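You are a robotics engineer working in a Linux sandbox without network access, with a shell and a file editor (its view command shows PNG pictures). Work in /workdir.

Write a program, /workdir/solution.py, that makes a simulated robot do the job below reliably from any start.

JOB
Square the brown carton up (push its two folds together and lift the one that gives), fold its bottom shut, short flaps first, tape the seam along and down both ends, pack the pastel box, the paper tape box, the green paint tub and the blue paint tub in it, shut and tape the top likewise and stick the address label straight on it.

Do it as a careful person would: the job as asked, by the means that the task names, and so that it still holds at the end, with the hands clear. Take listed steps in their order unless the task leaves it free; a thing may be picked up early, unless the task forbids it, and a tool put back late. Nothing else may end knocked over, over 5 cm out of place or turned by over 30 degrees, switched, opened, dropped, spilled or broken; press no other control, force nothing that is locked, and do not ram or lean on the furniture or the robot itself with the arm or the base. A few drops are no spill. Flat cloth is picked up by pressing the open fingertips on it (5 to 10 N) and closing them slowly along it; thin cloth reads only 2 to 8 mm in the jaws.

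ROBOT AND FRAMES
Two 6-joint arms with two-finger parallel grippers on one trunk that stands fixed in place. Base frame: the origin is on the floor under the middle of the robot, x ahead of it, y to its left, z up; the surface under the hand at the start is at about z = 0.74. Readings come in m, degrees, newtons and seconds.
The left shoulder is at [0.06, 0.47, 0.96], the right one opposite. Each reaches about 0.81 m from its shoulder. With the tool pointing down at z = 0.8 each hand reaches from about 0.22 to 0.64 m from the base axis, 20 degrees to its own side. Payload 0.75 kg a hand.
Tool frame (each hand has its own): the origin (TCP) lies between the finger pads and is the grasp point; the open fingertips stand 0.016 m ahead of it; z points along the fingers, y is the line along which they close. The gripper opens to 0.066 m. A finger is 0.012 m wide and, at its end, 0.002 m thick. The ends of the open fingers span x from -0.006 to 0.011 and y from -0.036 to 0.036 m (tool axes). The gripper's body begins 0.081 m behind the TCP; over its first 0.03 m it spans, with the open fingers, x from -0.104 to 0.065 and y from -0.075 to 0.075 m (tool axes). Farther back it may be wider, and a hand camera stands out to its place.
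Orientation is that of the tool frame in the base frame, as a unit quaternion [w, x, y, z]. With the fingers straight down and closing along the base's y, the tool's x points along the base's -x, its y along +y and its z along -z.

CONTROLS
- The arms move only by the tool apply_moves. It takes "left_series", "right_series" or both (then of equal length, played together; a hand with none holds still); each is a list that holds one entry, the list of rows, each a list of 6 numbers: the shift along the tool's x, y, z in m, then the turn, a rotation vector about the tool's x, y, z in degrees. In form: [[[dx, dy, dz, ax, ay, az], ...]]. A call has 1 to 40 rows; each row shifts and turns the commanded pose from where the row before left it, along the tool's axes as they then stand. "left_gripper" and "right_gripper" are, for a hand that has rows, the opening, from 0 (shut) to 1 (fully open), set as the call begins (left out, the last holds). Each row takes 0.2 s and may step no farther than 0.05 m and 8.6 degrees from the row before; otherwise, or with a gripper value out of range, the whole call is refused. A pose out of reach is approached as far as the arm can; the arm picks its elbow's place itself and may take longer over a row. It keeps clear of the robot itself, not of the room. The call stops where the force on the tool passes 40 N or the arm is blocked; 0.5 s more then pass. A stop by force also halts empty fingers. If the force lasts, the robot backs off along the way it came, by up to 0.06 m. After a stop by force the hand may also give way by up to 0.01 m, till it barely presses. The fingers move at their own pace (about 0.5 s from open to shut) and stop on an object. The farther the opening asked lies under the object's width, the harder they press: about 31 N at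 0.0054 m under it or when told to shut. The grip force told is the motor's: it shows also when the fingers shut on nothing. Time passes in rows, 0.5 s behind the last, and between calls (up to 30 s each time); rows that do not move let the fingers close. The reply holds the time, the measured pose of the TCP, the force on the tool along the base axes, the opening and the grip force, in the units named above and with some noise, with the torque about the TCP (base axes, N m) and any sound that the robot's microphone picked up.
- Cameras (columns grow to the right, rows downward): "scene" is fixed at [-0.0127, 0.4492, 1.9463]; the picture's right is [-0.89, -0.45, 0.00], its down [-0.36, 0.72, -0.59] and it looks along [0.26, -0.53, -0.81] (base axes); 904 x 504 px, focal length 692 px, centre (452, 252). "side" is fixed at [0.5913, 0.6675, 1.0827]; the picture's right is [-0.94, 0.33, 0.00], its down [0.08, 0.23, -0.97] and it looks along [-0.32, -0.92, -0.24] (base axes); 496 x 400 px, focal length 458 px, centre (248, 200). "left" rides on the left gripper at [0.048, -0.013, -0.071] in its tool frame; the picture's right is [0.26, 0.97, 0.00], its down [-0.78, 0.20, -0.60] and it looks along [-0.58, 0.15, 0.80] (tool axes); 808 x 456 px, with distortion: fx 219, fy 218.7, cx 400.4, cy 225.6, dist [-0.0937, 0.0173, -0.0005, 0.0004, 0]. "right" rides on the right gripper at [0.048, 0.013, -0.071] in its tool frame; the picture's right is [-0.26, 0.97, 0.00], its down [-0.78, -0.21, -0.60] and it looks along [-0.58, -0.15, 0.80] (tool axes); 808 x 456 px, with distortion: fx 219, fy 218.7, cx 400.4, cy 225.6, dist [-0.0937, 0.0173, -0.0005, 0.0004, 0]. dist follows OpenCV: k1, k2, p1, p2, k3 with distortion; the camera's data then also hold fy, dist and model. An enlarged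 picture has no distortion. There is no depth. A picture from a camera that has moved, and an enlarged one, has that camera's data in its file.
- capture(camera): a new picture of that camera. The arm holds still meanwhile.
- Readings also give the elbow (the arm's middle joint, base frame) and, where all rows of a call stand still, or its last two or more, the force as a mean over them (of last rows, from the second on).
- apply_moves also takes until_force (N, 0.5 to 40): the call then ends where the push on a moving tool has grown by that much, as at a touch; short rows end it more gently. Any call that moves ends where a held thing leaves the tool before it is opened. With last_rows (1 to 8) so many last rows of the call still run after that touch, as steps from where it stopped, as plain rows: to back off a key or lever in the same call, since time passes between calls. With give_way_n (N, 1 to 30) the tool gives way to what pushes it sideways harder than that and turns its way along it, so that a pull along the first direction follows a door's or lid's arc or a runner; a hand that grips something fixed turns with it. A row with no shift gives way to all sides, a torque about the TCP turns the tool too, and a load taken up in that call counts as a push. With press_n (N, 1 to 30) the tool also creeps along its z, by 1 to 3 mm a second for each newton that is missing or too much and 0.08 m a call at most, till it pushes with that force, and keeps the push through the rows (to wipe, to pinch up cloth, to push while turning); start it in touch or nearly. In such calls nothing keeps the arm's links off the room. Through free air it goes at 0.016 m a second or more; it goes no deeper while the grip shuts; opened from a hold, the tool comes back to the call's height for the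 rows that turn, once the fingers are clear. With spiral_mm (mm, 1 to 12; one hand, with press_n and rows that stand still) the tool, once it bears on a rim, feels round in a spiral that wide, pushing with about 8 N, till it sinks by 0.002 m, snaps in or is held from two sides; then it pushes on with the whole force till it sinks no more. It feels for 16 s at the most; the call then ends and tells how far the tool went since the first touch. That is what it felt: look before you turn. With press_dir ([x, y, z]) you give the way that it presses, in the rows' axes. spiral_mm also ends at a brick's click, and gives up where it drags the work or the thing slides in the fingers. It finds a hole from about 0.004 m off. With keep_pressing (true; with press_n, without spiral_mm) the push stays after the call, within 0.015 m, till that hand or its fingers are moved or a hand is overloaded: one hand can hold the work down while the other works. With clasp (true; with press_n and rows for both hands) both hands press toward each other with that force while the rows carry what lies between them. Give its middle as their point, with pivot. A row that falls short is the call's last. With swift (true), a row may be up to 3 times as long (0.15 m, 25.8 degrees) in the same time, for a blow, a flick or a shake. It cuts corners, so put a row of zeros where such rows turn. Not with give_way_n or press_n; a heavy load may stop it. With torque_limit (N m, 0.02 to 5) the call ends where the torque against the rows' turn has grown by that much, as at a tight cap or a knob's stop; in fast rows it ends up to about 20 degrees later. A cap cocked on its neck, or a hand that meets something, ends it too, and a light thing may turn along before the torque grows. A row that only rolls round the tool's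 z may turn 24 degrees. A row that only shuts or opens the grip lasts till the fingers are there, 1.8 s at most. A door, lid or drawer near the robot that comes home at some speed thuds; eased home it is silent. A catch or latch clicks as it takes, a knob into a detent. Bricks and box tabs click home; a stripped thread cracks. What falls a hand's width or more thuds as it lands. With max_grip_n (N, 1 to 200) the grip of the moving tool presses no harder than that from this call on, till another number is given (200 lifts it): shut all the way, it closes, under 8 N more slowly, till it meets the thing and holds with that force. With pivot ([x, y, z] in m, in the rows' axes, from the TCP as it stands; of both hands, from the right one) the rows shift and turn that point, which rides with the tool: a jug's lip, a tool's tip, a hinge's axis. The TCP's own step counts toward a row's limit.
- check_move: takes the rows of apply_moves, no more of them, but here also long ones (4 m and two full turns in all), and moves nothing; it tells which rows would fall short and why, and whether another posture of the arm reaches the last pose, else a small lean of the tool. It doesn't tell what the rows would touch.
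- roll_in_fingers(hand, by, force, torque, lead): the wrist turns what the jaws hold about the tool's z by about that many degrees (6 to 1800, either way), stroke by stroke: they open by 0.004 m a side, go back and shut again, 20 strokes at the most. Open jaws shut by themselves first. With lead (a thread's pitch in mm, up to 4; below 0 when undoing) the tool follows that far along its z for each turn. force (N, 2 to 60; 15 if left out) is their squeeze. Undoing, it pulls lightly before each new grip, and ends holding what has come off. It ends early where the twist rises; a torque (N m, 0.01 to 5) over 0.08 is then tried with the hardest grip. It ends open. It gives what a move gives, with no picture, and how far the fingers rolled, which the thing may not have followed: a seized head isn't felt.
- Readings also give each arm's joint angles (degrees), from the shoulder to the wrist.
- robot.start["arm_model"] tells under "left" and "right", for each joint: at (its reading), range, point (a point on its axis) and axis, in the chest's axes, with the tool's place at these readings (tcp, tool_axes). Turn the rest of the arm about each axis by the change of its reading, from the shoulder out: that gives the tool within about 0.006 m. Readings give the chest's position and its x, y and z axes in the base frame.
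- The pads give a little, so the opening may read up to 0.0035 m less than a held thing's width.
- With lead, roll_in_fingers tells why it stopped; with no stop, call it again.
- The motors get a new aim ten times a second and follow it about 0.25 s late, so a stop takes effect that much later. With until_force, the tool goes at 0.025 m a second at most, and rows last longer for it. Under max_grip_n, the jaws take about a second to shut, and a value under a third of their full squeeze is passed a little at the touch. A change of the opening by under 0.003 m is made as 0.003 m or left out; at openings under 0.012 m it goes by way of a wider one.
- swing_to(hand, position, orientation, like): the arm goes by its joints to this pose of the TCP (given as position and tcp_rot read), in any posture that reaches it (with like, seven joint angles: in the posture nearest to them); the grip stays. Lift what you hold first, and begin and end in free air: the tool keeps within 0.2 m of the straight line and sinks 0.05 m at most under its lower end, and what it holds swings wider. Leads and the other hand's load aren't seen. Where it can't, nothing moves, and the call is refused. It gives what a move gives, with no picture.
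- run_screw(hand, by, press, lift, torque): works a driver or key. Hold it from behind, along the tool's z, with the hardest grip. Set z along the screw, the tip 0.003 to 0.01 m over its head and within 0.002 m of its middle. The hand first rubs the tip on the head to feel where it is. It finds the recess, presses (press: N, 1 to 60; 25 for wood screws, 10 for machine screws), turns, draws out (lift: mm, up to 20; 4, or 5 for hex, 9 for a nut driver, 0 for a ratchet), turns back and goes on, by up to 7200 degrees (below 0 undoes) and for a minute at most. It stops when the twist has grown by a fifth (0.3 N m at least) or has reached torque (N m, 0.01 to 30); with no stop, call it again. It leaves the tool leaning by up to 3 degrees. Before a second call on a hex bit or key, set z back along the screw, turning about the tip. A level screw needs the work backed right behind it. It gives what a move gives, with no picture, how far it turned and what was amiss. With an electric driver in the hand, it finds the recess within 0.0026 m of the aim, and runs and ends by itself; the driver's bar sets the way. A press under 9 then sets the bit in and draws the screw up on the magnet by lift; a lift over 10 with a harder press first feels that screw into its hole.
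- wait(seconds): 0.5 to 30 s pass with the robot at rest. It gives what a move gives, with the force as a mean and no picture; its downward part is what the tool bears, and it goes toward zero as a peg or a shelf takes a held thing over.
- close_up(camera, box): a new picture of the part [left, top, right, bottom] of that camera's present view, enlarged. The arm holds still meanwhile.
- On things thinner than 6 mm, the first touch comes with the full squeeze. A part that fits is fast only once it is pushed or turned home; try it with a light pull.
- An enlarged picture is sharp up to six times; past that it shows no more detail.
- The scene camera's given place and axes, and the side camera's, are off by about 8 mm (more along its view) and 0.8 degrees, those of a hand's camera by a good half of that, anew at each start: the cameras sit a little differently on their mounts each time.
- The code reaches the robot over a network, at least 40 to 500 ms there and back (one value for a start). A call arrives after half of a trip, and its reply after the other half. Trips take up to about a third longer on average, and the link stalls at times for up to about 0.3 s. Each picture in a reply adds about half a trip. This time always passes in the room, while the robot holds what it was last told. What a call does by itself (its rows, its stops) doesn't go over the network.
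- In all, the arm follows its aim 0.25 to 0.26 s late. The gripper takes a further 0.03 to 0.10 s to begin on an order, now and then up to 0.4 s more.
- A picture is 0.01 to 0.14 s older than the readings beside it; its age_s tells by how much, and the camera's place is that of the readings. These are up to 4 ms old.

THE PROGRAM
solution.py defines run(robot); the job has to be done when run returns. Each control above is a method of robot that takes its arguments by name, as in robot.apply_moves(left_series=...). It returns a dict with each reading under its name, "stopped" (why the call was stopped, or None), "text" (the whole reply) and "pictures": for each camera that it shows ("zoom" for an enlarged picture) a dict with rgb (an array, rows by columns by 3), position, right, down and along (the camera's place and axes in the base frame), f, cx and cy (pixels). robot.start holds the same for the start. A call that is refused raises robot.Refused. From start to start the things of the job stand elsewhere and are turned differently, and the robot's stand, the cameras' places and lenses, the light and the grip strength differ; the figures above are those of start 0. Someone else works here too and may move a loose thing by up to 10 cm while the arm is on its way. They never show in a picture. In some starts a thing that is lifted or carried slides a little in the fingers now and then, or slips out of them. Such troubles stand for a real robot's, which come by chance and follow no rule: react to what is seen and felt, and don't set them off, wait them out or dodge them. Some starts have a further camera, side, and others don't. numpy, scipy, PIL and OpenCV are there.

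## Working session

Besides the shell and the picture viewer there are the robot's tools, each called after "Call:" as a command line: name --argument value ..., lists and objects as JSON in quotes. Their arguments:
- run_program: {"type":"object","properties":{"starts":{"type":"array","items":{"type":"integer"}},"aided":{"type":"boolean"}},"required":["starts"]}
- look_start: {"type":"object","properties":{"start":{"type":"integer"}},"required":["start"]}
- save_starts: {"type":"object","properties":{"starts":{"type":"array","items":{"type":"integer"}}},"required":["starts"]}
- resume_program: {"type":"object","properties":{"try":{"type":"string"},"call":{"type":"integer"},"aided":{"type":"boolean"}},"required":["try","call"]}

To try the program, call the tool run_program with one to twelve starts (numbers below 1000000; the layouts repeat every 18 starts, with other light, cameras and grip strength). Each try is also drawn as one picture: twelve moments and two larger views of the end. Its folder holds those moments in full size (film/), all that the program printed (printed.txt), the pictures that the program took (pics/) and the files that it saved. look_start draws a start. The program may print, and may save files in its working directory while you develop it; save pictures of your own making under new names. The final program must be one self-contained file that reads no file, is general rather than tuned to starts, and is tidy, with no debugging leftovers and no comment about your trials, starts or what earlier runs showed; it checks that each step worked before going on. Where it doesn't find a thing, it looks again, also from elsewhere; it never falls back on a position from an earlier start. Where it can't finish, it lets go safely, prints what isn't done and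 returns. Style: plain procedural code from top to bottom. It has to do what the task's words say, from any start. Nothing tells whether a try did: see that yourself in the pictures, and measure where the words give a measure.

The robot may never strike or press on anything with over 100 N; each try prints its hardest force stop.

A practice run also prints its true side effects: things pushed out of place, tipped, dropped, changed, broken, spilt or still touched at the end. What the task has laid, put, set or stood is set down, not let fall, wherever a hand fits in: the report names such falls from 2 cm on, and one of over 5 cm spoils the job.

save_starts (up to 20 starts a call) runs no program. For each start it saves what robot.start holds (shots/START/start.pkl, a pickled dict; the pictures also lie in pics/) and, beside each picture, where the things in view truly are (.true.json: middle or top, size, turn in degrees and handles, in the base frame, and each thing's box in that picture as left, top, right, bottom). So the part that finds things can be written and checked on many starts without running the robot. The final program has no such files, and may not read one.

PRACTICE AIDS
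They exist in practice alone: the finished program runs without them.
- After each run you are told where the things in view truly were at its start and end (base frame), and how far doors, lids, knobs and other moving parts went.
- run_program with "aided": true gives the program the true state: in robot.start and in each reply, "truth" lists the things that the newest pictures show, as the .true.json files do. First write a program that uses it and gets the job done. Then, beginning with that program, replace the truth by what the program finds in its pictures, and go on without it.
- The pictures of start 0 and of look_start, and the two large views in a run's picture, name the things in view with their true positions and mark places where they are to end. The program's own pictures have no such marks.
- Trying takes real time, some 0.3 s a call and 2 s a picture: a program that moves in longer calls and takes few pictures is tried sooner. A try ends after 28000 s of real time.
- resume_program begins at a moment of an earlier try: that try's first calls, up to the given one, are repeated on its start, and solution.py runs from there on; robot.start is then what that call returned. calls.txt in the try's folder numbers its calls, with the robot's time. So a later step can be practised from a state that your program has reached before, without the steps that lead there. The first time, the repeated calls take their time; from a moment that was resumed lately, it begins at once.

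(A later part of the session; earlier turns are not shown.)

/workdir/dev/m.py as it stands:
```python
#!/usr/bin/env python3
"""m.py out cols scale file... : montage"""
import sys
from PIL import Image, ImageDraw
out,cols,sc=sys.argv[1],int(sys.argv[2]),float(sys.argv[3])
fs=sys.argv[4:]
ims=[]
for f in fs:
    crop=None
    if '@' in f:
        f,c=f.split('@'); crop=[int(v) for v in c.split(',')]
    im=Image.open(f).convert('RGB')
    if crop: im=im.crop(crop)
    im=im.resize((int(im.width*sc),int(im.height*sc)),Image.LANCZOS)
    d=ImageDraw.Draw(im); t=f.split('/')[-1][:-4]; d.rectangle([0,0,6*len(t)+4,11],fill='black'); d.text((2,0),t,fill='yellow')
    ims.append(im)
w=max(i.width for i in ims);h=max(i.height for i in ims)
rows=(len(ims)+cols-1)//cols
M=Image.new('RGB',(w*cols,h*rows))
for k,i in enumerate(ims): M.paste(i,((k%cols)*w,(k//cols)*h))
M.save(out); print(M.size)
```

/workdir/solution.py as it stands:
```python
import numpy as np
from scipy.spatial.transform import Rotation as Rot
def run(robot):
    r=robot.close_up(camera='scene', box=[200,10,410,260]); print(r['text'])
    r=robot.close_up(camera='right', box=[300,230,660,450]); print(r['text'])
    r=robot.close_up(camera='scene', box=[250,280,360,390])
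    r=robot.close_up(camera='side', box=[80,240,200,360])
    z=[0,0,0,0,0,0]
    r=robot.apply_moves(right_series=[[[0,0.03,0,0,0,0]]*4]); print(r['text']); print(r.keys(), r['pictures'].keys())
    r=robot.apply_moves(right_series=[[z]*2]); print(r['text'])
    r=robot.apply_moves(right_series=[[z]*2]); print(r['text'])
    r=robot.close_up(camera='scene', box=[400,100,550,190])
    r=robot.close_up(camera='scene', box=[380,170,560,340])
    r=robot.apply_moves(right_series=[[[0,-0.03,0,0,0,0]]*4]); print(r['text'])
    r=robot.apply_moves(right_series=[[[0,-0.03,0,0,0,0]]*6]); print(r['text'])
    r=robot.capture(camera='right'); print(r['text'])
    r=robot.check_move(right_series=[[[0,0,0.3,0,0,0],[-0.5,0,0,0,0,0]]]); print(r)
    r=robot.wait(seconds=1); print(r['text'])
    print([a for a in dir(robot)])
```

View /workdir/pics/a.png

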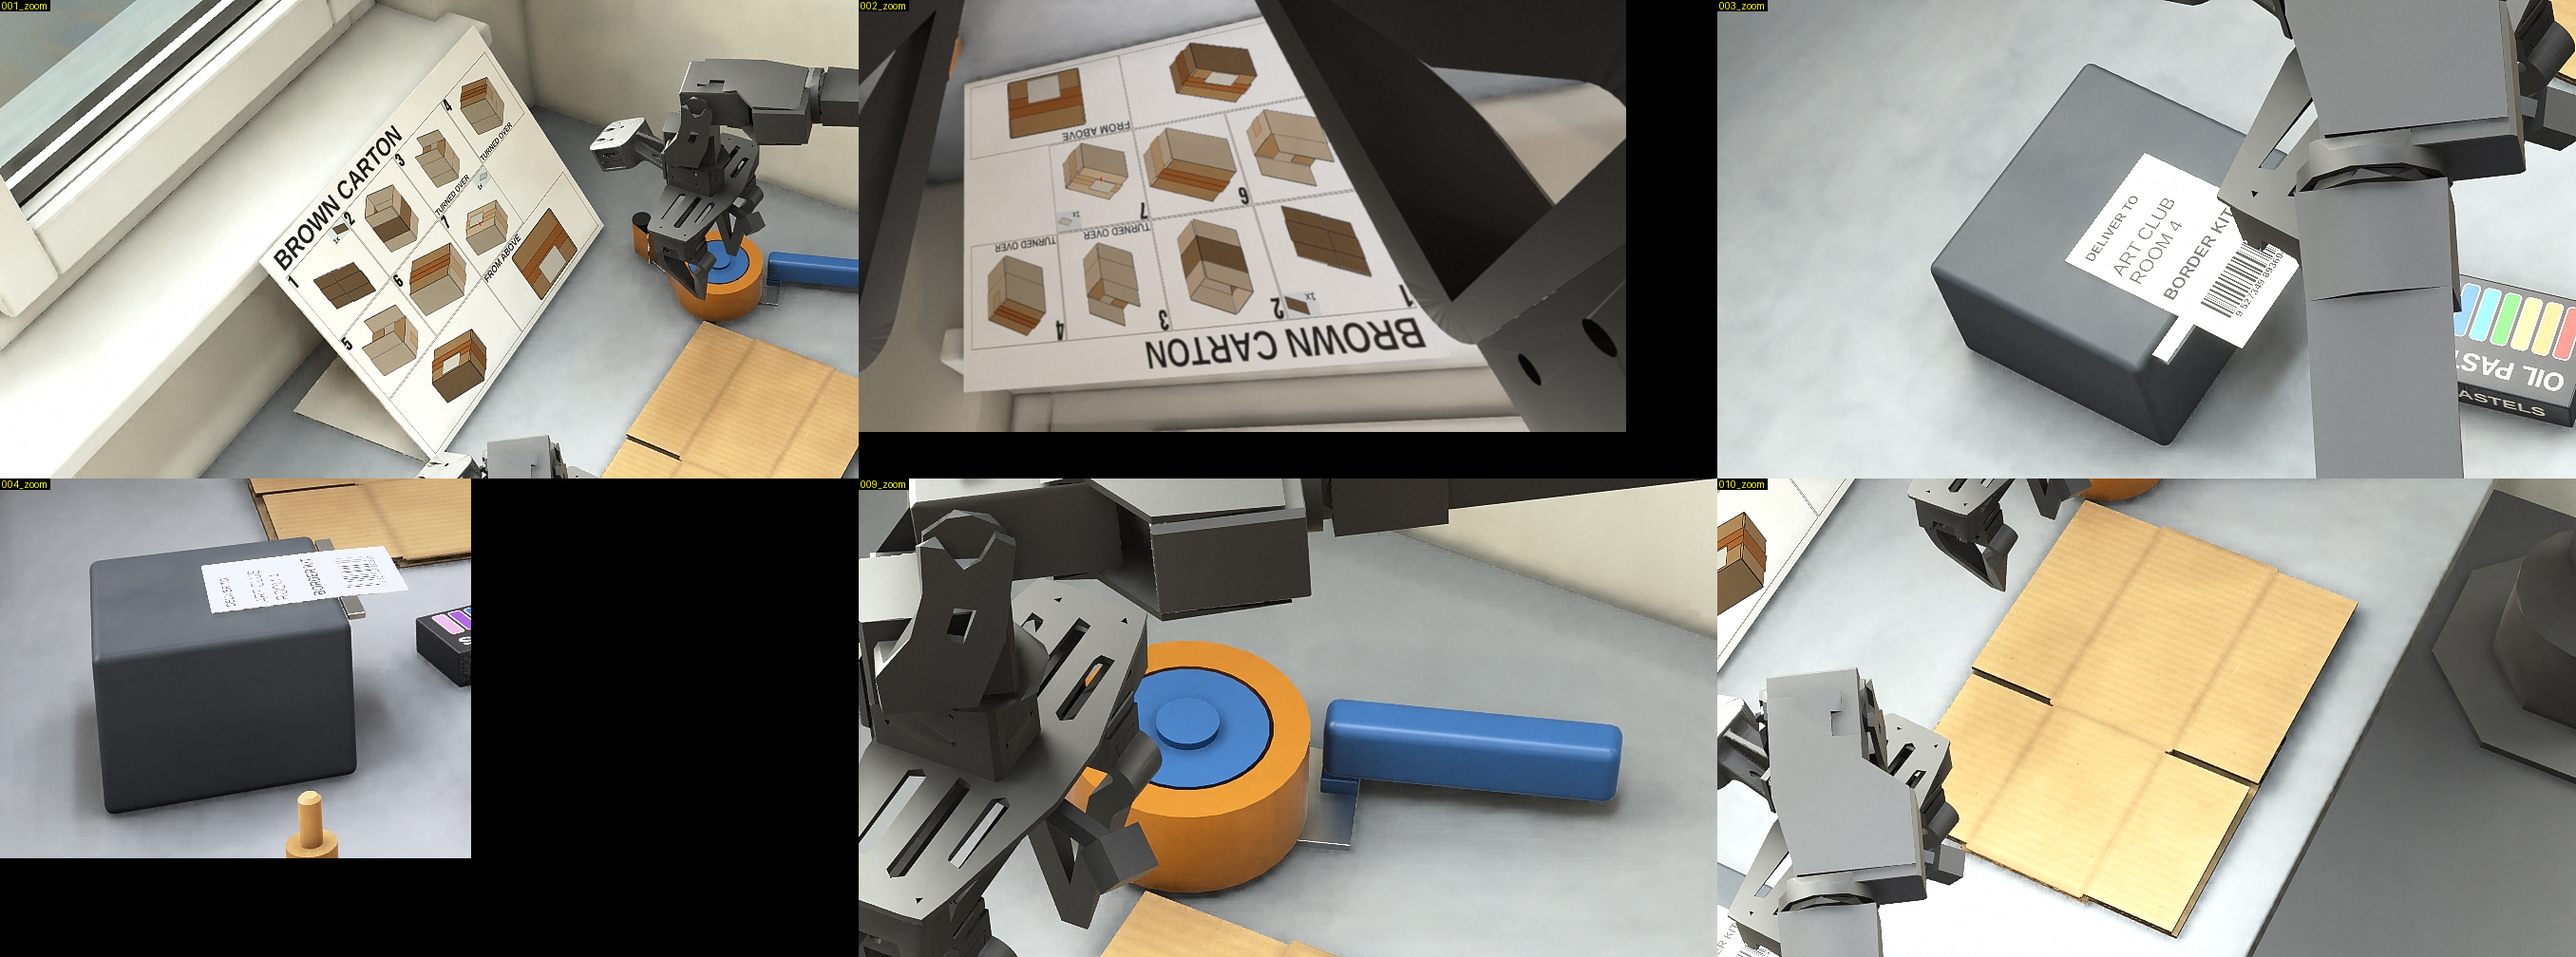

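View /workdir/runs/002_start0/pics/013_right.png

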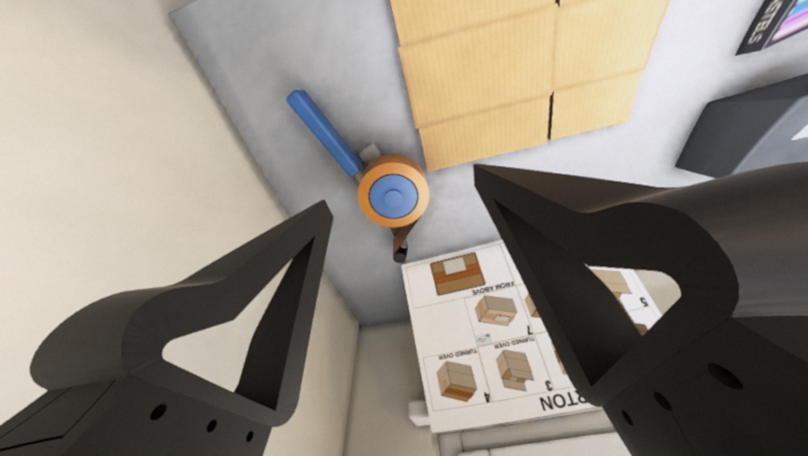

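```bash
cd /workdir && cat > dev/lib0.py <<'EOF'
import numpy as np, cv2, json, pickle
from scipy.spatial.transform import Rotation as Rot
HANDS=('left','right')
X,Y,Z=np.eye(3)
S={}
def V(*a): return np.array(a,float)
def rot(axis,deg): return Rot.from_rotvec(np.radians(deg)*np.asarray(axis,float)/np.linalg.norm(axis)).as_matrix()
DOWN=np.array([[-1.,0,0],[0,1,0],[0,0,-1]])
def aim(yaw=0,pitch=0,roll=0):
    """yaw about base z, pitch raises fingers from straight down toward the yaw direction, roll about the fingers"""
    return rot(Z,yaw)@rot(Y,-pitch)@DOWN@rot(Z,roll)
def note(r):
    S['n']=S.get('n',0)+1
    for h in HANDS:
        if h+'_position' in r:
            w,x,y,z=r[h+'_tcp_rot']
            S['at',h]=(np.array(r[h+'_position']),Rot.from_quat([x,y,z,w]).as_matrix())
            S['f',h]=np.array(r.get(h+'_mean force',r[h+'_wrist_force']))
            S['gap',h]=r[h+'_finger_gap']; S['q',h]=r[h+'_joint angles']
    if r.get('truth'): S['truth']={t['name']:t for t in r['truth']}
    return r
def begin(robot):
    S['robot']=robot
    note(robot.start); S['n']=0
    for h in HANDS:
        if ('at',h) in S: S['cmd',h]=S['at',h]
def call(name,**k):
    return note(getattr(S['robot'],name)(**k))
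def show(tag='',hs=HANDS):
    for h in hs:
        if ('at',h) not in S: continue
        p,R=S['at',h]; c,C=S['cmd',h]
        print('%3d %s %s at %s err %s ang %s F %s gap %.4f q %s'%(S['n'],tag,h[0],np.round(p,4),np.round((p-c)*1000,1),np.round(np.degrees(Rot.from_matrix(R@C.T).as_rotvec()),1),np.round(S['f',h],1),S['gap',h],np.round(np.delete(S['q',h],2)).astype(int)))
def move(left=None,right=None,step=0.04,turn=8.0,grip={},hold=0,quiet=False,**opt):
    """left/right: lists of (p,R) waypoints of equal length (R None keeps)"""
    ways={h:(w if isinstance(w,list) else [w]) for h,w in (('left',left),('right',right)) if w is not None}
    cur={h:S['cmd',h] for h in ways}
    poses={h:[cur[h]] for h in ways}
    for i in range(max(len(w) for w in ways.values())):
        nxt={}
        n=1
        for h,w in ways.items():
            p,R=w[min(i,len(w)-1)]
            p=cur[h][0] if p is None else np.array(p,float); R=cur[h][1] if R is None else R
            v=Rot.from_matrix(cur[h][1].T@R).as_rotvec()
            nxt[h]=(p,R,v)
            n=max(n,int(np.ceil(np.linalg.norm(p-cur[h][0])/step-1e-6)),int(np.ceil(np.degrees(np.linalg.norm(v))/turn-1e-6)))
        for h in ways:
            p,R,v=nxt[h]
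            for k in range(1,n+1):
                poses[h].append((cur[h][0]+(p-cur[h][0])*k/n,cur[h][1]@Rot.from_rotvec(v*k/n).as_matrix()))
            cur[h]=(p,R)
    for h in ways: poses[h]+=[poses[h][-1]]*hold
    N=len(next(iter(poses.values())))-1
    for a in range(0,N,40):
        b=min(a+40,N); args=dict(opt)
        for h in ways:
            rows=[]
            for (p0,R0),(p1,R1) in zip(poses[h][a:b],poses[h][a+1:b+1]):
                rows.append([float(x) for x in np.r_[R0.T@(p1-p0),np.degrees(Rot.from_matrix(R0.T@R1).as_rotvec())]])
            args[h+'_series']=[rows]
            if h in grip: args[h+'_gripper']=float(np.clip(grip[h]/0.066,0,1))
        r=call('apply_moves',**args)
        for h in ways: S['cmd',h]=poses[h][b]
        extra=[l for l in r['text'].split('\n') if not any(s in l for s in ('time_s','_position','_tcp_rot','_wrist_','_gap','_gripper_force','_joint angles','_elbow','chest','joints allow','mean force'))]
        if extra or r['stopped']: print('   >>',r['stopped'],extra)
        if r['stopped'] or 'press_n' in opt or 'give_way_n' in opt:
            if not quiet: show('stop',ways)
            for h in ways: S['cmd',h]=S['at',h]
            if r['stopped']: return r
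    if not quiet: show('',ways)
    return r
def go(h,p=None,R=None,grip=None,**k):
    return move(**{h:[(p,R)]},grip={} if grip is None else {h:grip},**k)
def way(h,pts,grip=None,**k):
    return move(**{h:pts},grip={} if grip is None else {h:grip},**k)
def snap(cam):
    return call('capture',camera=cam)['pictures'][cam]
def project(pic,P):
    d=np.atleast_2d(P)-pic['position']
    x=d@pic['right'];y=d@pic['down'];z=d@pic['along']
    x=x/z;y=y/z
    if 'dist' in pic:
        k1,k2,p1,p2,k3=pic['dist'];r2=x*x+y*y;s=1+k1*r2+k2*r2*r2+k3*r2**3
        x,y=x*s+2*p1*x*y+p2*(r2+2*x*x),y*s+p1*(r2+2*y*y)+2*p2*x*y
    return np.c_[pic['f']*x+pic['cx'],pic.get('fy',pic['f'])*y+pic['cy']]
def zoom(cam,P,size):
    """close-up of a fixed camera round a base point"""
    c=S['cam',cam]; u,v=project(c,P)[0]; d=np.linalg.norm(np.array(P)-c['position']); s=c['f']*size/d/2
    H,W=int(c['cy']*2),int(c['cx']*2); sx=s*W/H
    box=[int(max(0,u-sx)),int(max(0,v-s)),int(min(W,u+sx)),int(min(H,v+s))]
    return call('close_up',camera=cam,box=box)['pictures']['zoom']
def truth(*keys):
    for n,t in S.get('truth',{}).items():
        if any(k in n for k in keys): print('      T',n,{k:v for k,v in t.items() if k not in('name','box','moves','shut_open','handles')})
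np.set_printoptions(suppress=True,linewidth=200)
EOF
cat > dev/e1.py <<'EOF'
def run(robot):
    begin(robot)
    go('right',V(0.42,-0.42,0.98),aim(0,25))
    p=snap('right'); call('close_up',camera='right',box=[250,60,550,230])
    go('right',V(0.47,-0.42,0.92),aim(0,25))
    snap('right'); call('close_up',camera='right',box=[250,60,550,230])
    go('right',V(0.45,-0.42,0.98),aim(0,0))
    go('right',V(0.56,-0.56,0.88),aim(0,0))
    snap('right'); call('close_up',camera='right',box=[250,20,550,190]); truth('gun')
    go('right',V(0.50,-0.56,0.88),aim(0,0))
    snap('right'); call('close_up',camera='right',box=[250,20,550,190])
    go('right',V(0.43,-0.58,0.90),aim(0,0))
    snap('right')
    go('right',V(0.52,-0.52,0.83),aim(-90,20))
    snap('right'); call('close_up',camera='right',box=[250,20,550,190])
    go('right',V(0.50,-0.52,0.95),aim(0,0))
    go('right',V(0.30,-0.25,1.0),aim(0,0))
    call('close_up',camera='scene', box=[400,100,550,190])
EOF
cat dev/lib0.py dev/e1.py > solution.py
```

```text
(no output)
```

Call:
run_program --starts '[0]' --aided true

```text
start 0: the program ran to its end; ended at 22 s after 21 calls; force stops 0; side effects: none; picture: runs/003_start0/film.png
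truly, at the start (base frame, m): brown carton middle [0.368, -0.282, 0.742], turned -90.0 degrees; pastel box middle [0.387, -0.044, 0.75], turned 12.0 degrees; brown carton inside top [0.324, -0.281, 0.813], turned -90.0 degrees; paper tape box middle [0.386, 0.098, 0.755], turned -176.0 degrees; green paint tub middle [0.268, -0.007, 0.76], turned -143.0 degrees; blue paint tub middle [0.279, 0.07, 0.76], turned 83.0 degrees; address label middle [0.504, 0.0, 0.815], turned -90.0 degrees; brown carton back wall middle [0.368, -0.421, 0.751], turned to 178.0 degrees (shut 90.0, open 0.0); brown carton back top flap middle [0.454, -0.422, 0.751], turned to 0.0 degrees (shut 90.0, open 0.0); label feeder middle [0.542, 0.0, 0.777], turned -90.0 degrees; green brush pen cap middle [0.267, 0.19, 0.768], turned -90.0 degrees; brown carton front top flap middle [0.455, -0.282, 0.742], turned to 0.0 degrees (shut 90.0, open 0.0); brown carton back bottom flap middle [0.282, -0.421, 0.751], turned to 0.0 degrees (shut 90.0, open 0.0); brown carton left wall middle [0.369, -0.251, 0.748], turned to 2.0 degrees (shut 90.0, open 0.0); brown carton left top flap middle [0.451, -0.252, 0.748], turned to 0.0 degrees (shut 90.0, open 0.0); pillar knob middle [0.472, 0.2, 0.765], turned -90.0 degrees
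truly, at the end (base frame, m): brown carton middle [0.368, -0.282, 0.742], turned -90.0 degrees; pastel box middle [0.387, -0.044, 0.75], turned 12.0 degrees; brown carton inside top [0.324, -0.281, 0.813], turned -90.0 degrees; paper tape box middle [0.386, 0.098, 0.755], turned -176.0 degrees; green paint tub middle [0.268, -0.007, 0.76], turned -143.0 degrees; blue paint tub middle [0.279, 0.07, 0.76], turned 83.0 degrees; address label middle [0.504, 0.0, 0.815], turned -90.0 degrees; brown carton left bottom flap middle [0.286, -0.251, 0.748], turned to 0.0 degrees (shut 90.0, open 0.0); brown carton front bottom flap middle [0.282, -0.281, 0.742], turned to 0.0 degrees (shut 90.0, open 0.0); brown carton left wall middle [0.369, -0.251, 0.748], turned to 2.0 degrees (shut 90.0, open 0.0); label feeder middle [0.542, 0.0, 0.777], turned -90.0 degrees; brown carton left top flap middle [0.451, -0.252, 0.748], turned to 0.0 degrees (shut 90.0, open 0.0); green brush pen cap middle [0.267, 0.19, 0.768], turned -90.0 degrees; brown carton back bottom flap middle [0.282, -0.421, 0.751], turned to 0.0 degrees (shut 90.0, open 0.0); brown carton front top flap middle [0.455, -0.282, 0.742], turned to 0.0 degrees (shut 90.0, open 0.0); brown carton back wall middle [0.368, -0.421, 0.751], turned to 178.0 degrees (shut 90.0, open 0.0)
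truly, parts that move: brown carton back wall turns from 90 (shut) to 0 (open) degrees: 178 at the start, 178 to 178 on the way, 178 at the end; brown carton back top flap turns from 90 (shut) to 0 (open) degrees: 0 at the start, 0 to 0 on the way, 0 at the end; brown carton front top flap turns from 90 (shut) to 0 (open) degrees: 0 at the start, 0 to 0 on the way, 0 at the end; brown carton back bottom flap turns from 90 (shut) to 0 (open) degrees: 0 at the start, 0 to 0 on the way, 0 at the end; brown carton left wall turns from 90 (shut) to 0 (open) degrees: 2 at the start, 2 to 2 on the way, 2 at the end; brown carton left top flap turns from 90 (shut) to 0 (open) degrees: 0 at the start, 0 to 0 on the way, 0 at the end; brown carton front bottom flap turns from 90 (shut) to 0 (open) degrees: 0 at the start, 0 to 0 on the way, 0 at the end; brown carton right top flap turns from 90 (shut) to 0 (open) degrees: -0 at the start, -0 to -0 on the way, -0 at the end
  1  r at [ 0.4212 -0.4179  0.9765] err [ 1.2  2.1 -3.5] ang [ 0.1  1.5 -0.1] F [11.9  3.1  1.9] gap 0.0660 q [ 10 -10 121  -6  46  14]
  4  r at [ 0.4642 -0.4187  0.9207] err [-5.8  1.3  0.7] ang [ 0.1  0.5 -0.1] F [-11.7  -3.2   0.1] gap 0.0660 q [  9   2 120  -6  35  14]
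  7  r at [ 0.4489 -0.4196  0.9799] err [-1.1  0.4 -0.1] ang [ 0.1 -0.3  0. ] F [-14.6  -0.8  -4.9] gap 0.0660 q [ 7  8 96  0 76  7]
  8  r at [ 0.5573 -0.5574  0.8801] err [-2.7  2.6  0.1] ang [0.3 0.1 0. ] F [-19.4   4.2  -2. ] gap 0.0660 q [-10  35  73   0  72 -10]
      T blue tape gun {'centre': [0.468, -0.6, 0.769], 'size': [0.307, 0.125, 0.058], 'yaw': 19.0, 'tilt': 0, 'foot_top_z': [0.74, 0.798]}
 11  r at [ 0.5023 -0.5583  0.8669] err [  2.3   1.7 -13.1] ang [0.7 1.5 0.1] F [16.5 -2.9 -1.5] gap 0.0660 q [-11  27  90   0  65 -12]
 14  r at [ 0.4332 -0.5773  0.8906] err [ 3.2  2.7 -9.4] ang [0.8 1.  0.1] F [14.2 -3.5 -1. ] gap 0.0660 q [-16  14 105   0  62 -17]
 16  r at [ 0.5172 -0.5199  0.8294] err [-2.8  0.1 -0.6] ang [ 0.5  0.1 -0. ] F [-14.5  -1.4   1.6] gap 0.0660 q [  2  32  92 -23  59 104]
 19  r at [ 0.4977 -0.5192  0.9343] err [ -2.3   0.8 -15.7] ang [ 0.5  1.7 -0.5] F [-3.4  0.4 -8.2] gap 0.0660 q [-6 20 87  0 75 -6]
 20  r at [ 0.3019 -0.2521  0.9922] err [ 1.9 -2.1 -7.8] ang [-1.1  1.  -0.2] F [-1.1 -1.  -8.4] gap 0.0660 q [ 42  -4 108   0  78  42]
```

```bash
cd /workdir; P=runs/003_start0/pics; ls $P | grep png; dev/m.py pics/a.png 2 1 $(ls $P/*zoom.png)
```

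```text
000_left.png
000_right.png
000_scene.png
000_side.png
002_right.png
003_zoom.png
005_right.png
006_zoom.png
010_right.png
011_zoom.png
013_right.png
014_zoom.png
017_right.png
019_right.png
020_zoom.png
024_zoom.png
(1808, 1512)
```

View /workdir/pics/a.png

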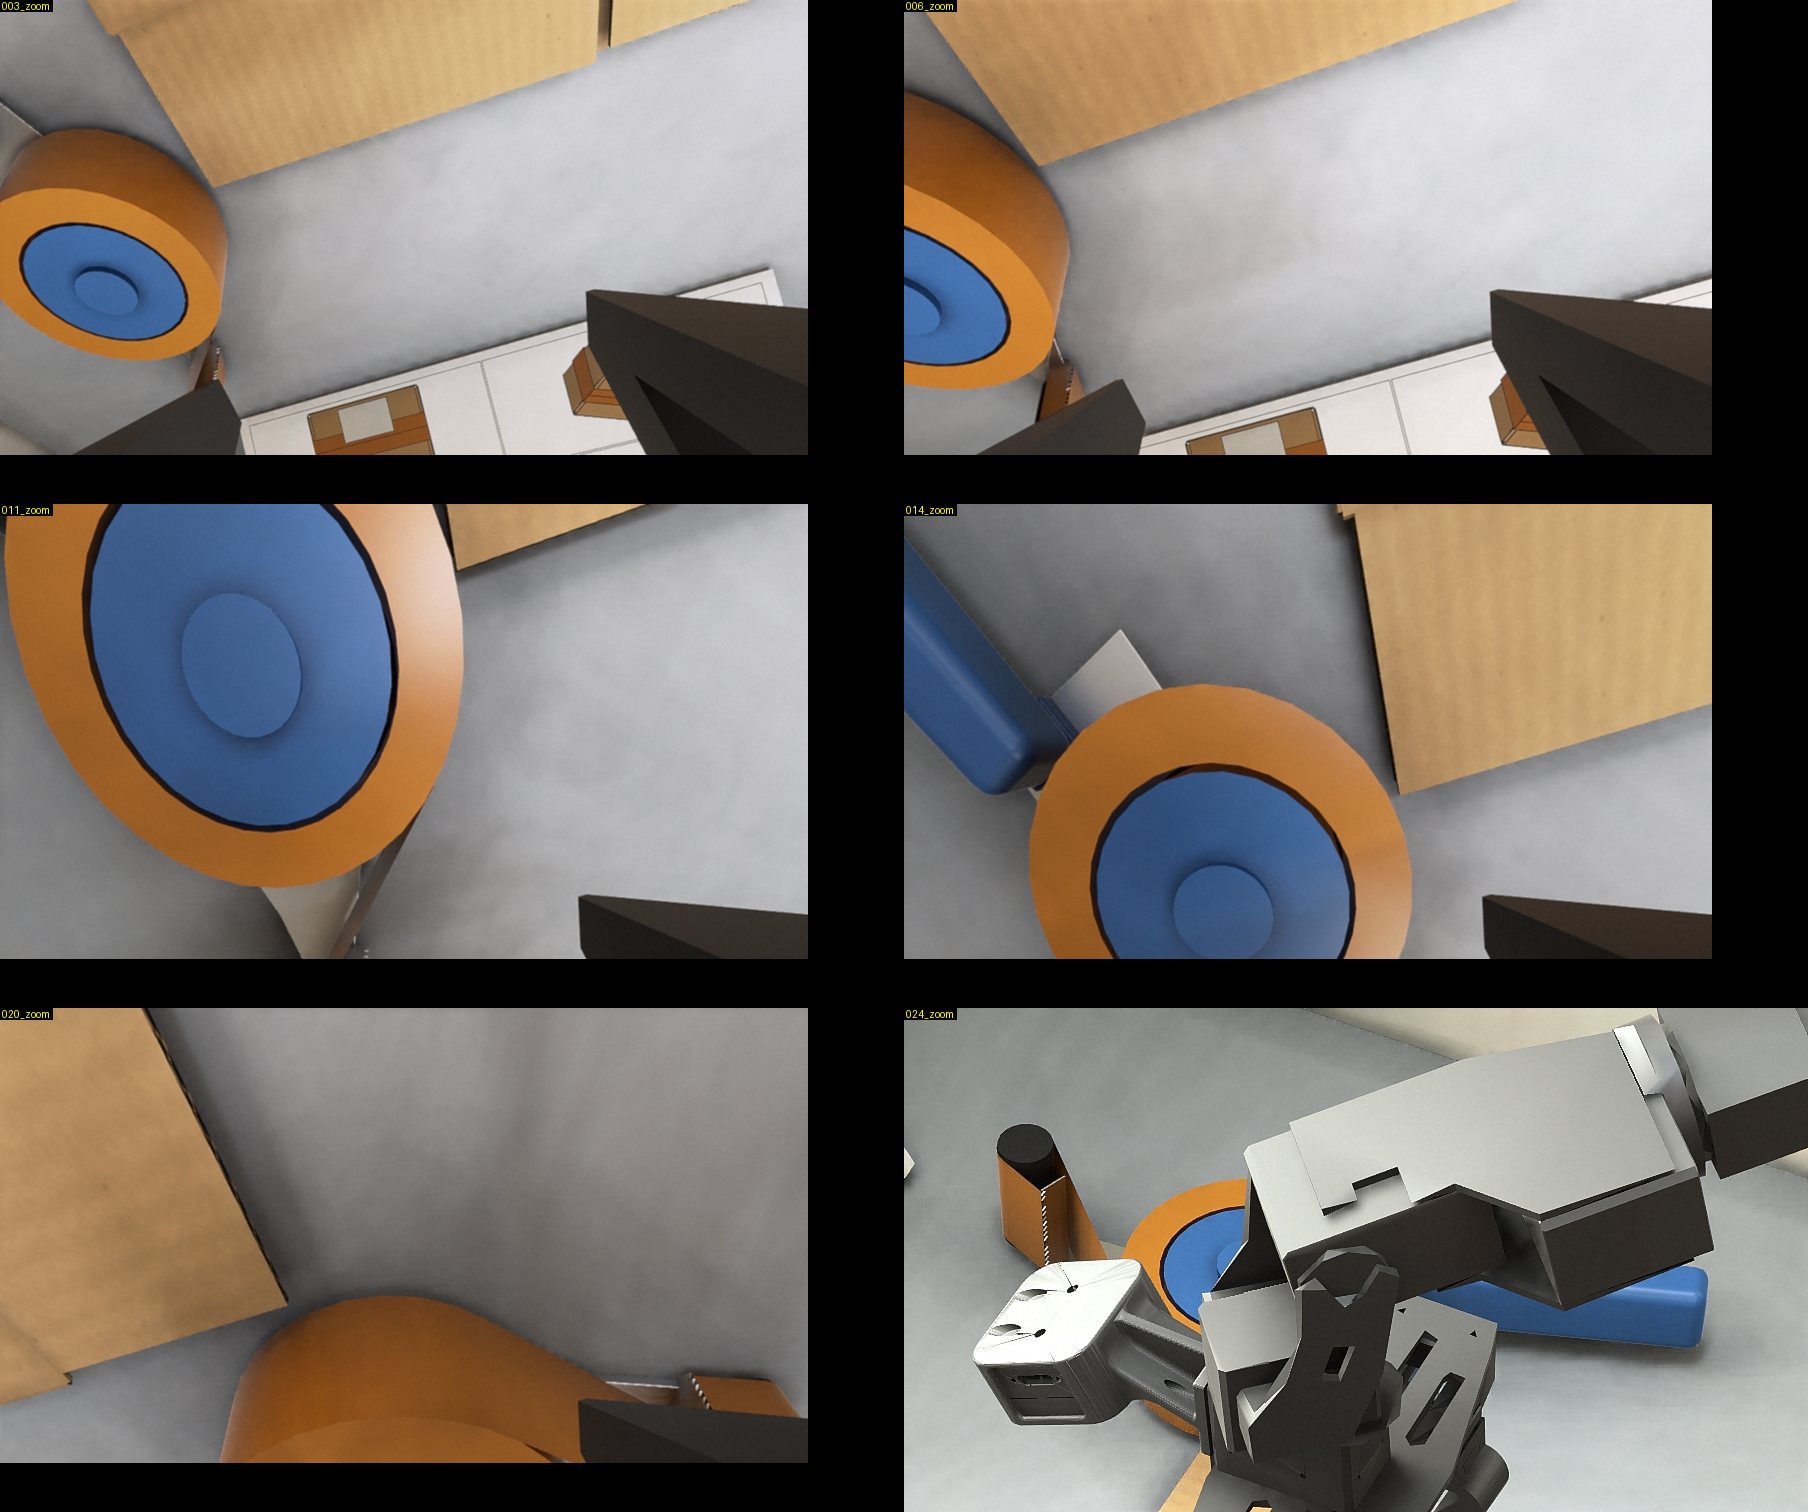

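```bash
cd /workdir && cat >> dev/lib0.py <<'EOF'
def hzoom(h,P,size):
    c=snap(h); u,v=project(c,P)[0]; d=np.linalg.norm(np.array(P)-c['position']); s=c['f']*size/d/2
    H,W=456,808; sx=s*W/H
    box=[int(max(0,u-sx)),int(max(0,v-s)),int(min(W,u+sx)),int(min(H,v+s))]
    return call('close_up',camera=h,box=box)['pictures']['zoom']
EOF
cat > dev/e1.py <<'EOF'
def run(robot):
    begin(robot)
    S['cam','scene']=robot.start['pictures']['scene']; S['cam','side']=robot.start['pictures']['side']
    go('left',V(0.3,0.45,1.0),aim(0,0))
    go('right',V(0.25,-0.75,1.1),aim(-40,0)) if False else None
    go('right',V(0.25,-0.1,1.1),aim(0,0))
    snap('scene'); snap('side')
    zoom('scene',V(0.68,-0.22,0.86),0.28)
    zoom('scene',V(0.43,-0.52,0.77),0.16)
    zoom('scene',V(0.53,-0.52,0.77),0.08)
    zoom('side',V(0.43,-0.52,0.77),0.30)
    go('right',V(0.50,-0.5,1.0),aim(0,0))
    go('right',V(0.56,-0.50,0.88),aim(0,0))
    hzoom('right',V(0.53,-0.50,0.79),0.1)
    go('right',V(0.46,-0.52,0.95),aim(0,0))
    hzoom('right',V(0.43,-0.52,0.79),0.34)
    truth('gun')
    go('right',V(0.45,-0.25,0.98),aim(0,45))
    hzoom('right',V(0.70,-0.25,0.86),0.3)
EOF
cat dev/lib0.py dev/e1.py > solution.py
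```

```text
(no output)
```

Call:
run_program --starts '[7]' --aided true

```text
start 7: the program ran to its end; ended at 13 s after 18 calls; force stops 0; side effects: none; picture: runs/004_start7/film.png
truly, at the start (base frame, m): brown carton middle [0.351, -0.136, 0.742], turned -66.0 degrees; pastel box middle [0.305, 0.077, 0.75], turned -4.0 degrees; brown carton inside top [0.311, -0.154, 0.813], turned -66.0 degrees; paper tape box middle [0.4, 0.196, 0.755], turned -26.0 degrees; green paint tub middle [0.51, -0.047, 0.76], turned -75.0 degrees; blue paint tub middle [0.429, 0.042, 0.76], turned 22.0 degrees; address label middle [0.535, 0.093, 0.815], turned -66.0 degrees; brown carton back wall middle [0.407, -0.264, 0.751], turned to 178.0 degrees (shut 90.0, open 0.0); brown carton back top flap middle [0.486, -0.23, 0.751], turned to 0.0 degrees (shut 90.0, open 0.0); brown carton back bottom flap middle [0.328, -0.299, 0.751], turned to 0.0 degrees (shut 90.0, open 0.0); brown carton front top flap middle [0.431, -0.102, 0.742], turned to 0.0 degrees (shut 90.0, open 0.0); brown carton left wall middle [0.339, -0.108, 0.748], turned to 2.0 degrees (shut 90.0, open 0.0); brown carton front bottom flap middle [0.272, -0.17, 0.742], turned to 0.0 degrees (shut 90.0, open 0.0); brown carton left top flap middle [0.415, -0.076, 0.748], turned to 0.0 degrees (shut 90.0, open 0.0); blue tape gun middle [0.437, -0.494, 0.769], turned 4.0 degrees; brown carton left bottom flap middle [0.264, -0.141, 0.748], turned to 0.0 degrees (shut 90.0, open 0.0)
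truly, at the end (base frame, m): brown carton middle [0.351, -0.136, 0.742], turned -66.0 degrees; pastel box middle [0.305, 0.077, 0.75], turned -4.0 degrees; brown carton inside top [0.311, -0.154, 0.813], turned -66.0 degrees; paper tape box middle [0.4, 0.196, 0.755], turned -26.0 degrees; green paint tub middle [0.51, -0.047, 0.76], turned -75.0 degrees; blue paint tub middle [0.429, 0.042, 0.76], turned 22.0 degrees; address label middle [0.535, 0.093, 0.815], turned -66.0 degrees; red brush pen cap middle [0.267, 0.45, 0.768], turned -90.0 degrees; blue brush pen cap middle [0.267, 0.41, 0.768], turned -90.0 degrees; brown carton back wall middle [0.407, -0.264, 0.751], turned to 178.0 degrees (shut 90.0, open 0.0); purple brush pen cap middle [0.267, 0.49, 0.768], turned -90.0 degrees; brown carton back top flap middle [0.486, -0.23, 0.751], turned to 0.0 degrees (shut 90.0, open 0.0); pink brush pen cap middle [0.267, 0.37, 0.768], turned -90.0 degrees; pen deck middle [0.357, 0.41, 0.756], turned -90.0 degrees; cap board middle [0.267, 0.41, 0.751], turned -90.0 degrees; orange brush pen cap middle [0.267, 0.33, 0.768], turned -90.0 degrees
truly, parts that move: brown carton back wall turns from 90 (shut) to 0 (open) degrees: 178 at the start, 178 to 178 on the way, 178 at the end; brown carton back top flap turns from 90 (shut) to 0 (open) degrees: 0 at the start, 0 to 0 on the way, 0 at the end; brown carton back bottom flap turns from 90 (shut) to 0 (open) degrees: 0 at the start, 0 to 0 on the way, 0 at the end; brown carton front top flap turns from 90 (shut) to 0 (open) degrees: 0 at the start, 0 to 0 on the way, 0 at the end; brown carton left wall turns from 90 (shut) to 0 (open) degrees: 2 at the start, 2 to 2 on the way, 2 at the end; brown carton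 front bottom flap turns from 90 (shut) to 0 (open) degrees: 0 at the start, 0 to 0 on the way, 0 at the end; brown carton left top flap turns from 90 (shut) to 0 (open) degrees: 0 at the start, 0 to 0 on the way, 0 at the end; brown carton left bottom flap turns from 90 (shut) to 0 (open) degrees: 0 at the start, 0 to 0 on the way, 0 at the end
  1  l at [0.3015 0.4491 0.9969] err [ 1.5 -0.9 -3.1] ang [-0.6  0.8 -0.2] F [10.8 -1.5  4. ] gap 0.0661 q [  4 -20 123   1  78   4]
  2  r at [ 0.25   -0.1025  1.1003] err [ 0.  -2.5  0.3] ang [-0.2 -0.6  0.1] F [ -7.8 -15.  -10.5] gap 0.0661 q [ 63  12  67  -1 101  63]
  9  r at [ 0.4965 -0.4993  1.0019] err [-3.5  0.7  1.9] ang [ 0.5 -0.1  0. ] F [-16.2   0.7  -6.4] gap 0.0661 q [-4 16 80  0 84 -4]
 10  r at [ 0.556  -0.5004  0.8826] err [-4.  -0.4  2.6] ang [0.6 0.5 0.1] F [-17.2   0.4  -1.1] gap 0.0661 q [-4 33 75  1 72 -4]
 13  r at [ 0.4629 -0.52    0.9413] err [ 2.9  0.  -8.7] ang [0.7 0.6 0.1] F [14.8 -2.2 -0.9] gap 0.0661 q [-7 13 96  1 72 -8]
      T blue tape gun {'centre': [0.437, -0.494, 0.769], 'size': [0.307, 0.125, 0.058], 'yaw': 4.0, 'tilt': 0, 'foot_top_z': [0.74, 0.798]}
 16  r at [ 0.4506 -0.2553  0.981 ] err [ 0.6 -5.3  1. ] ang [ 0.4  0.2 -0.4] F [-7.1 -5.7  0.4] gap 0.0661 q [ 41   1 116 -50  37  75]
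```

```bash
cd /workdir; P=runs/004_start7/pics; dev/m.py pics/a.png 2 1 $(ls $P/*zoom.png) $(ls $P/0[0-9][1-9]_scene.png)
```

```text
(1808, 2016)
```

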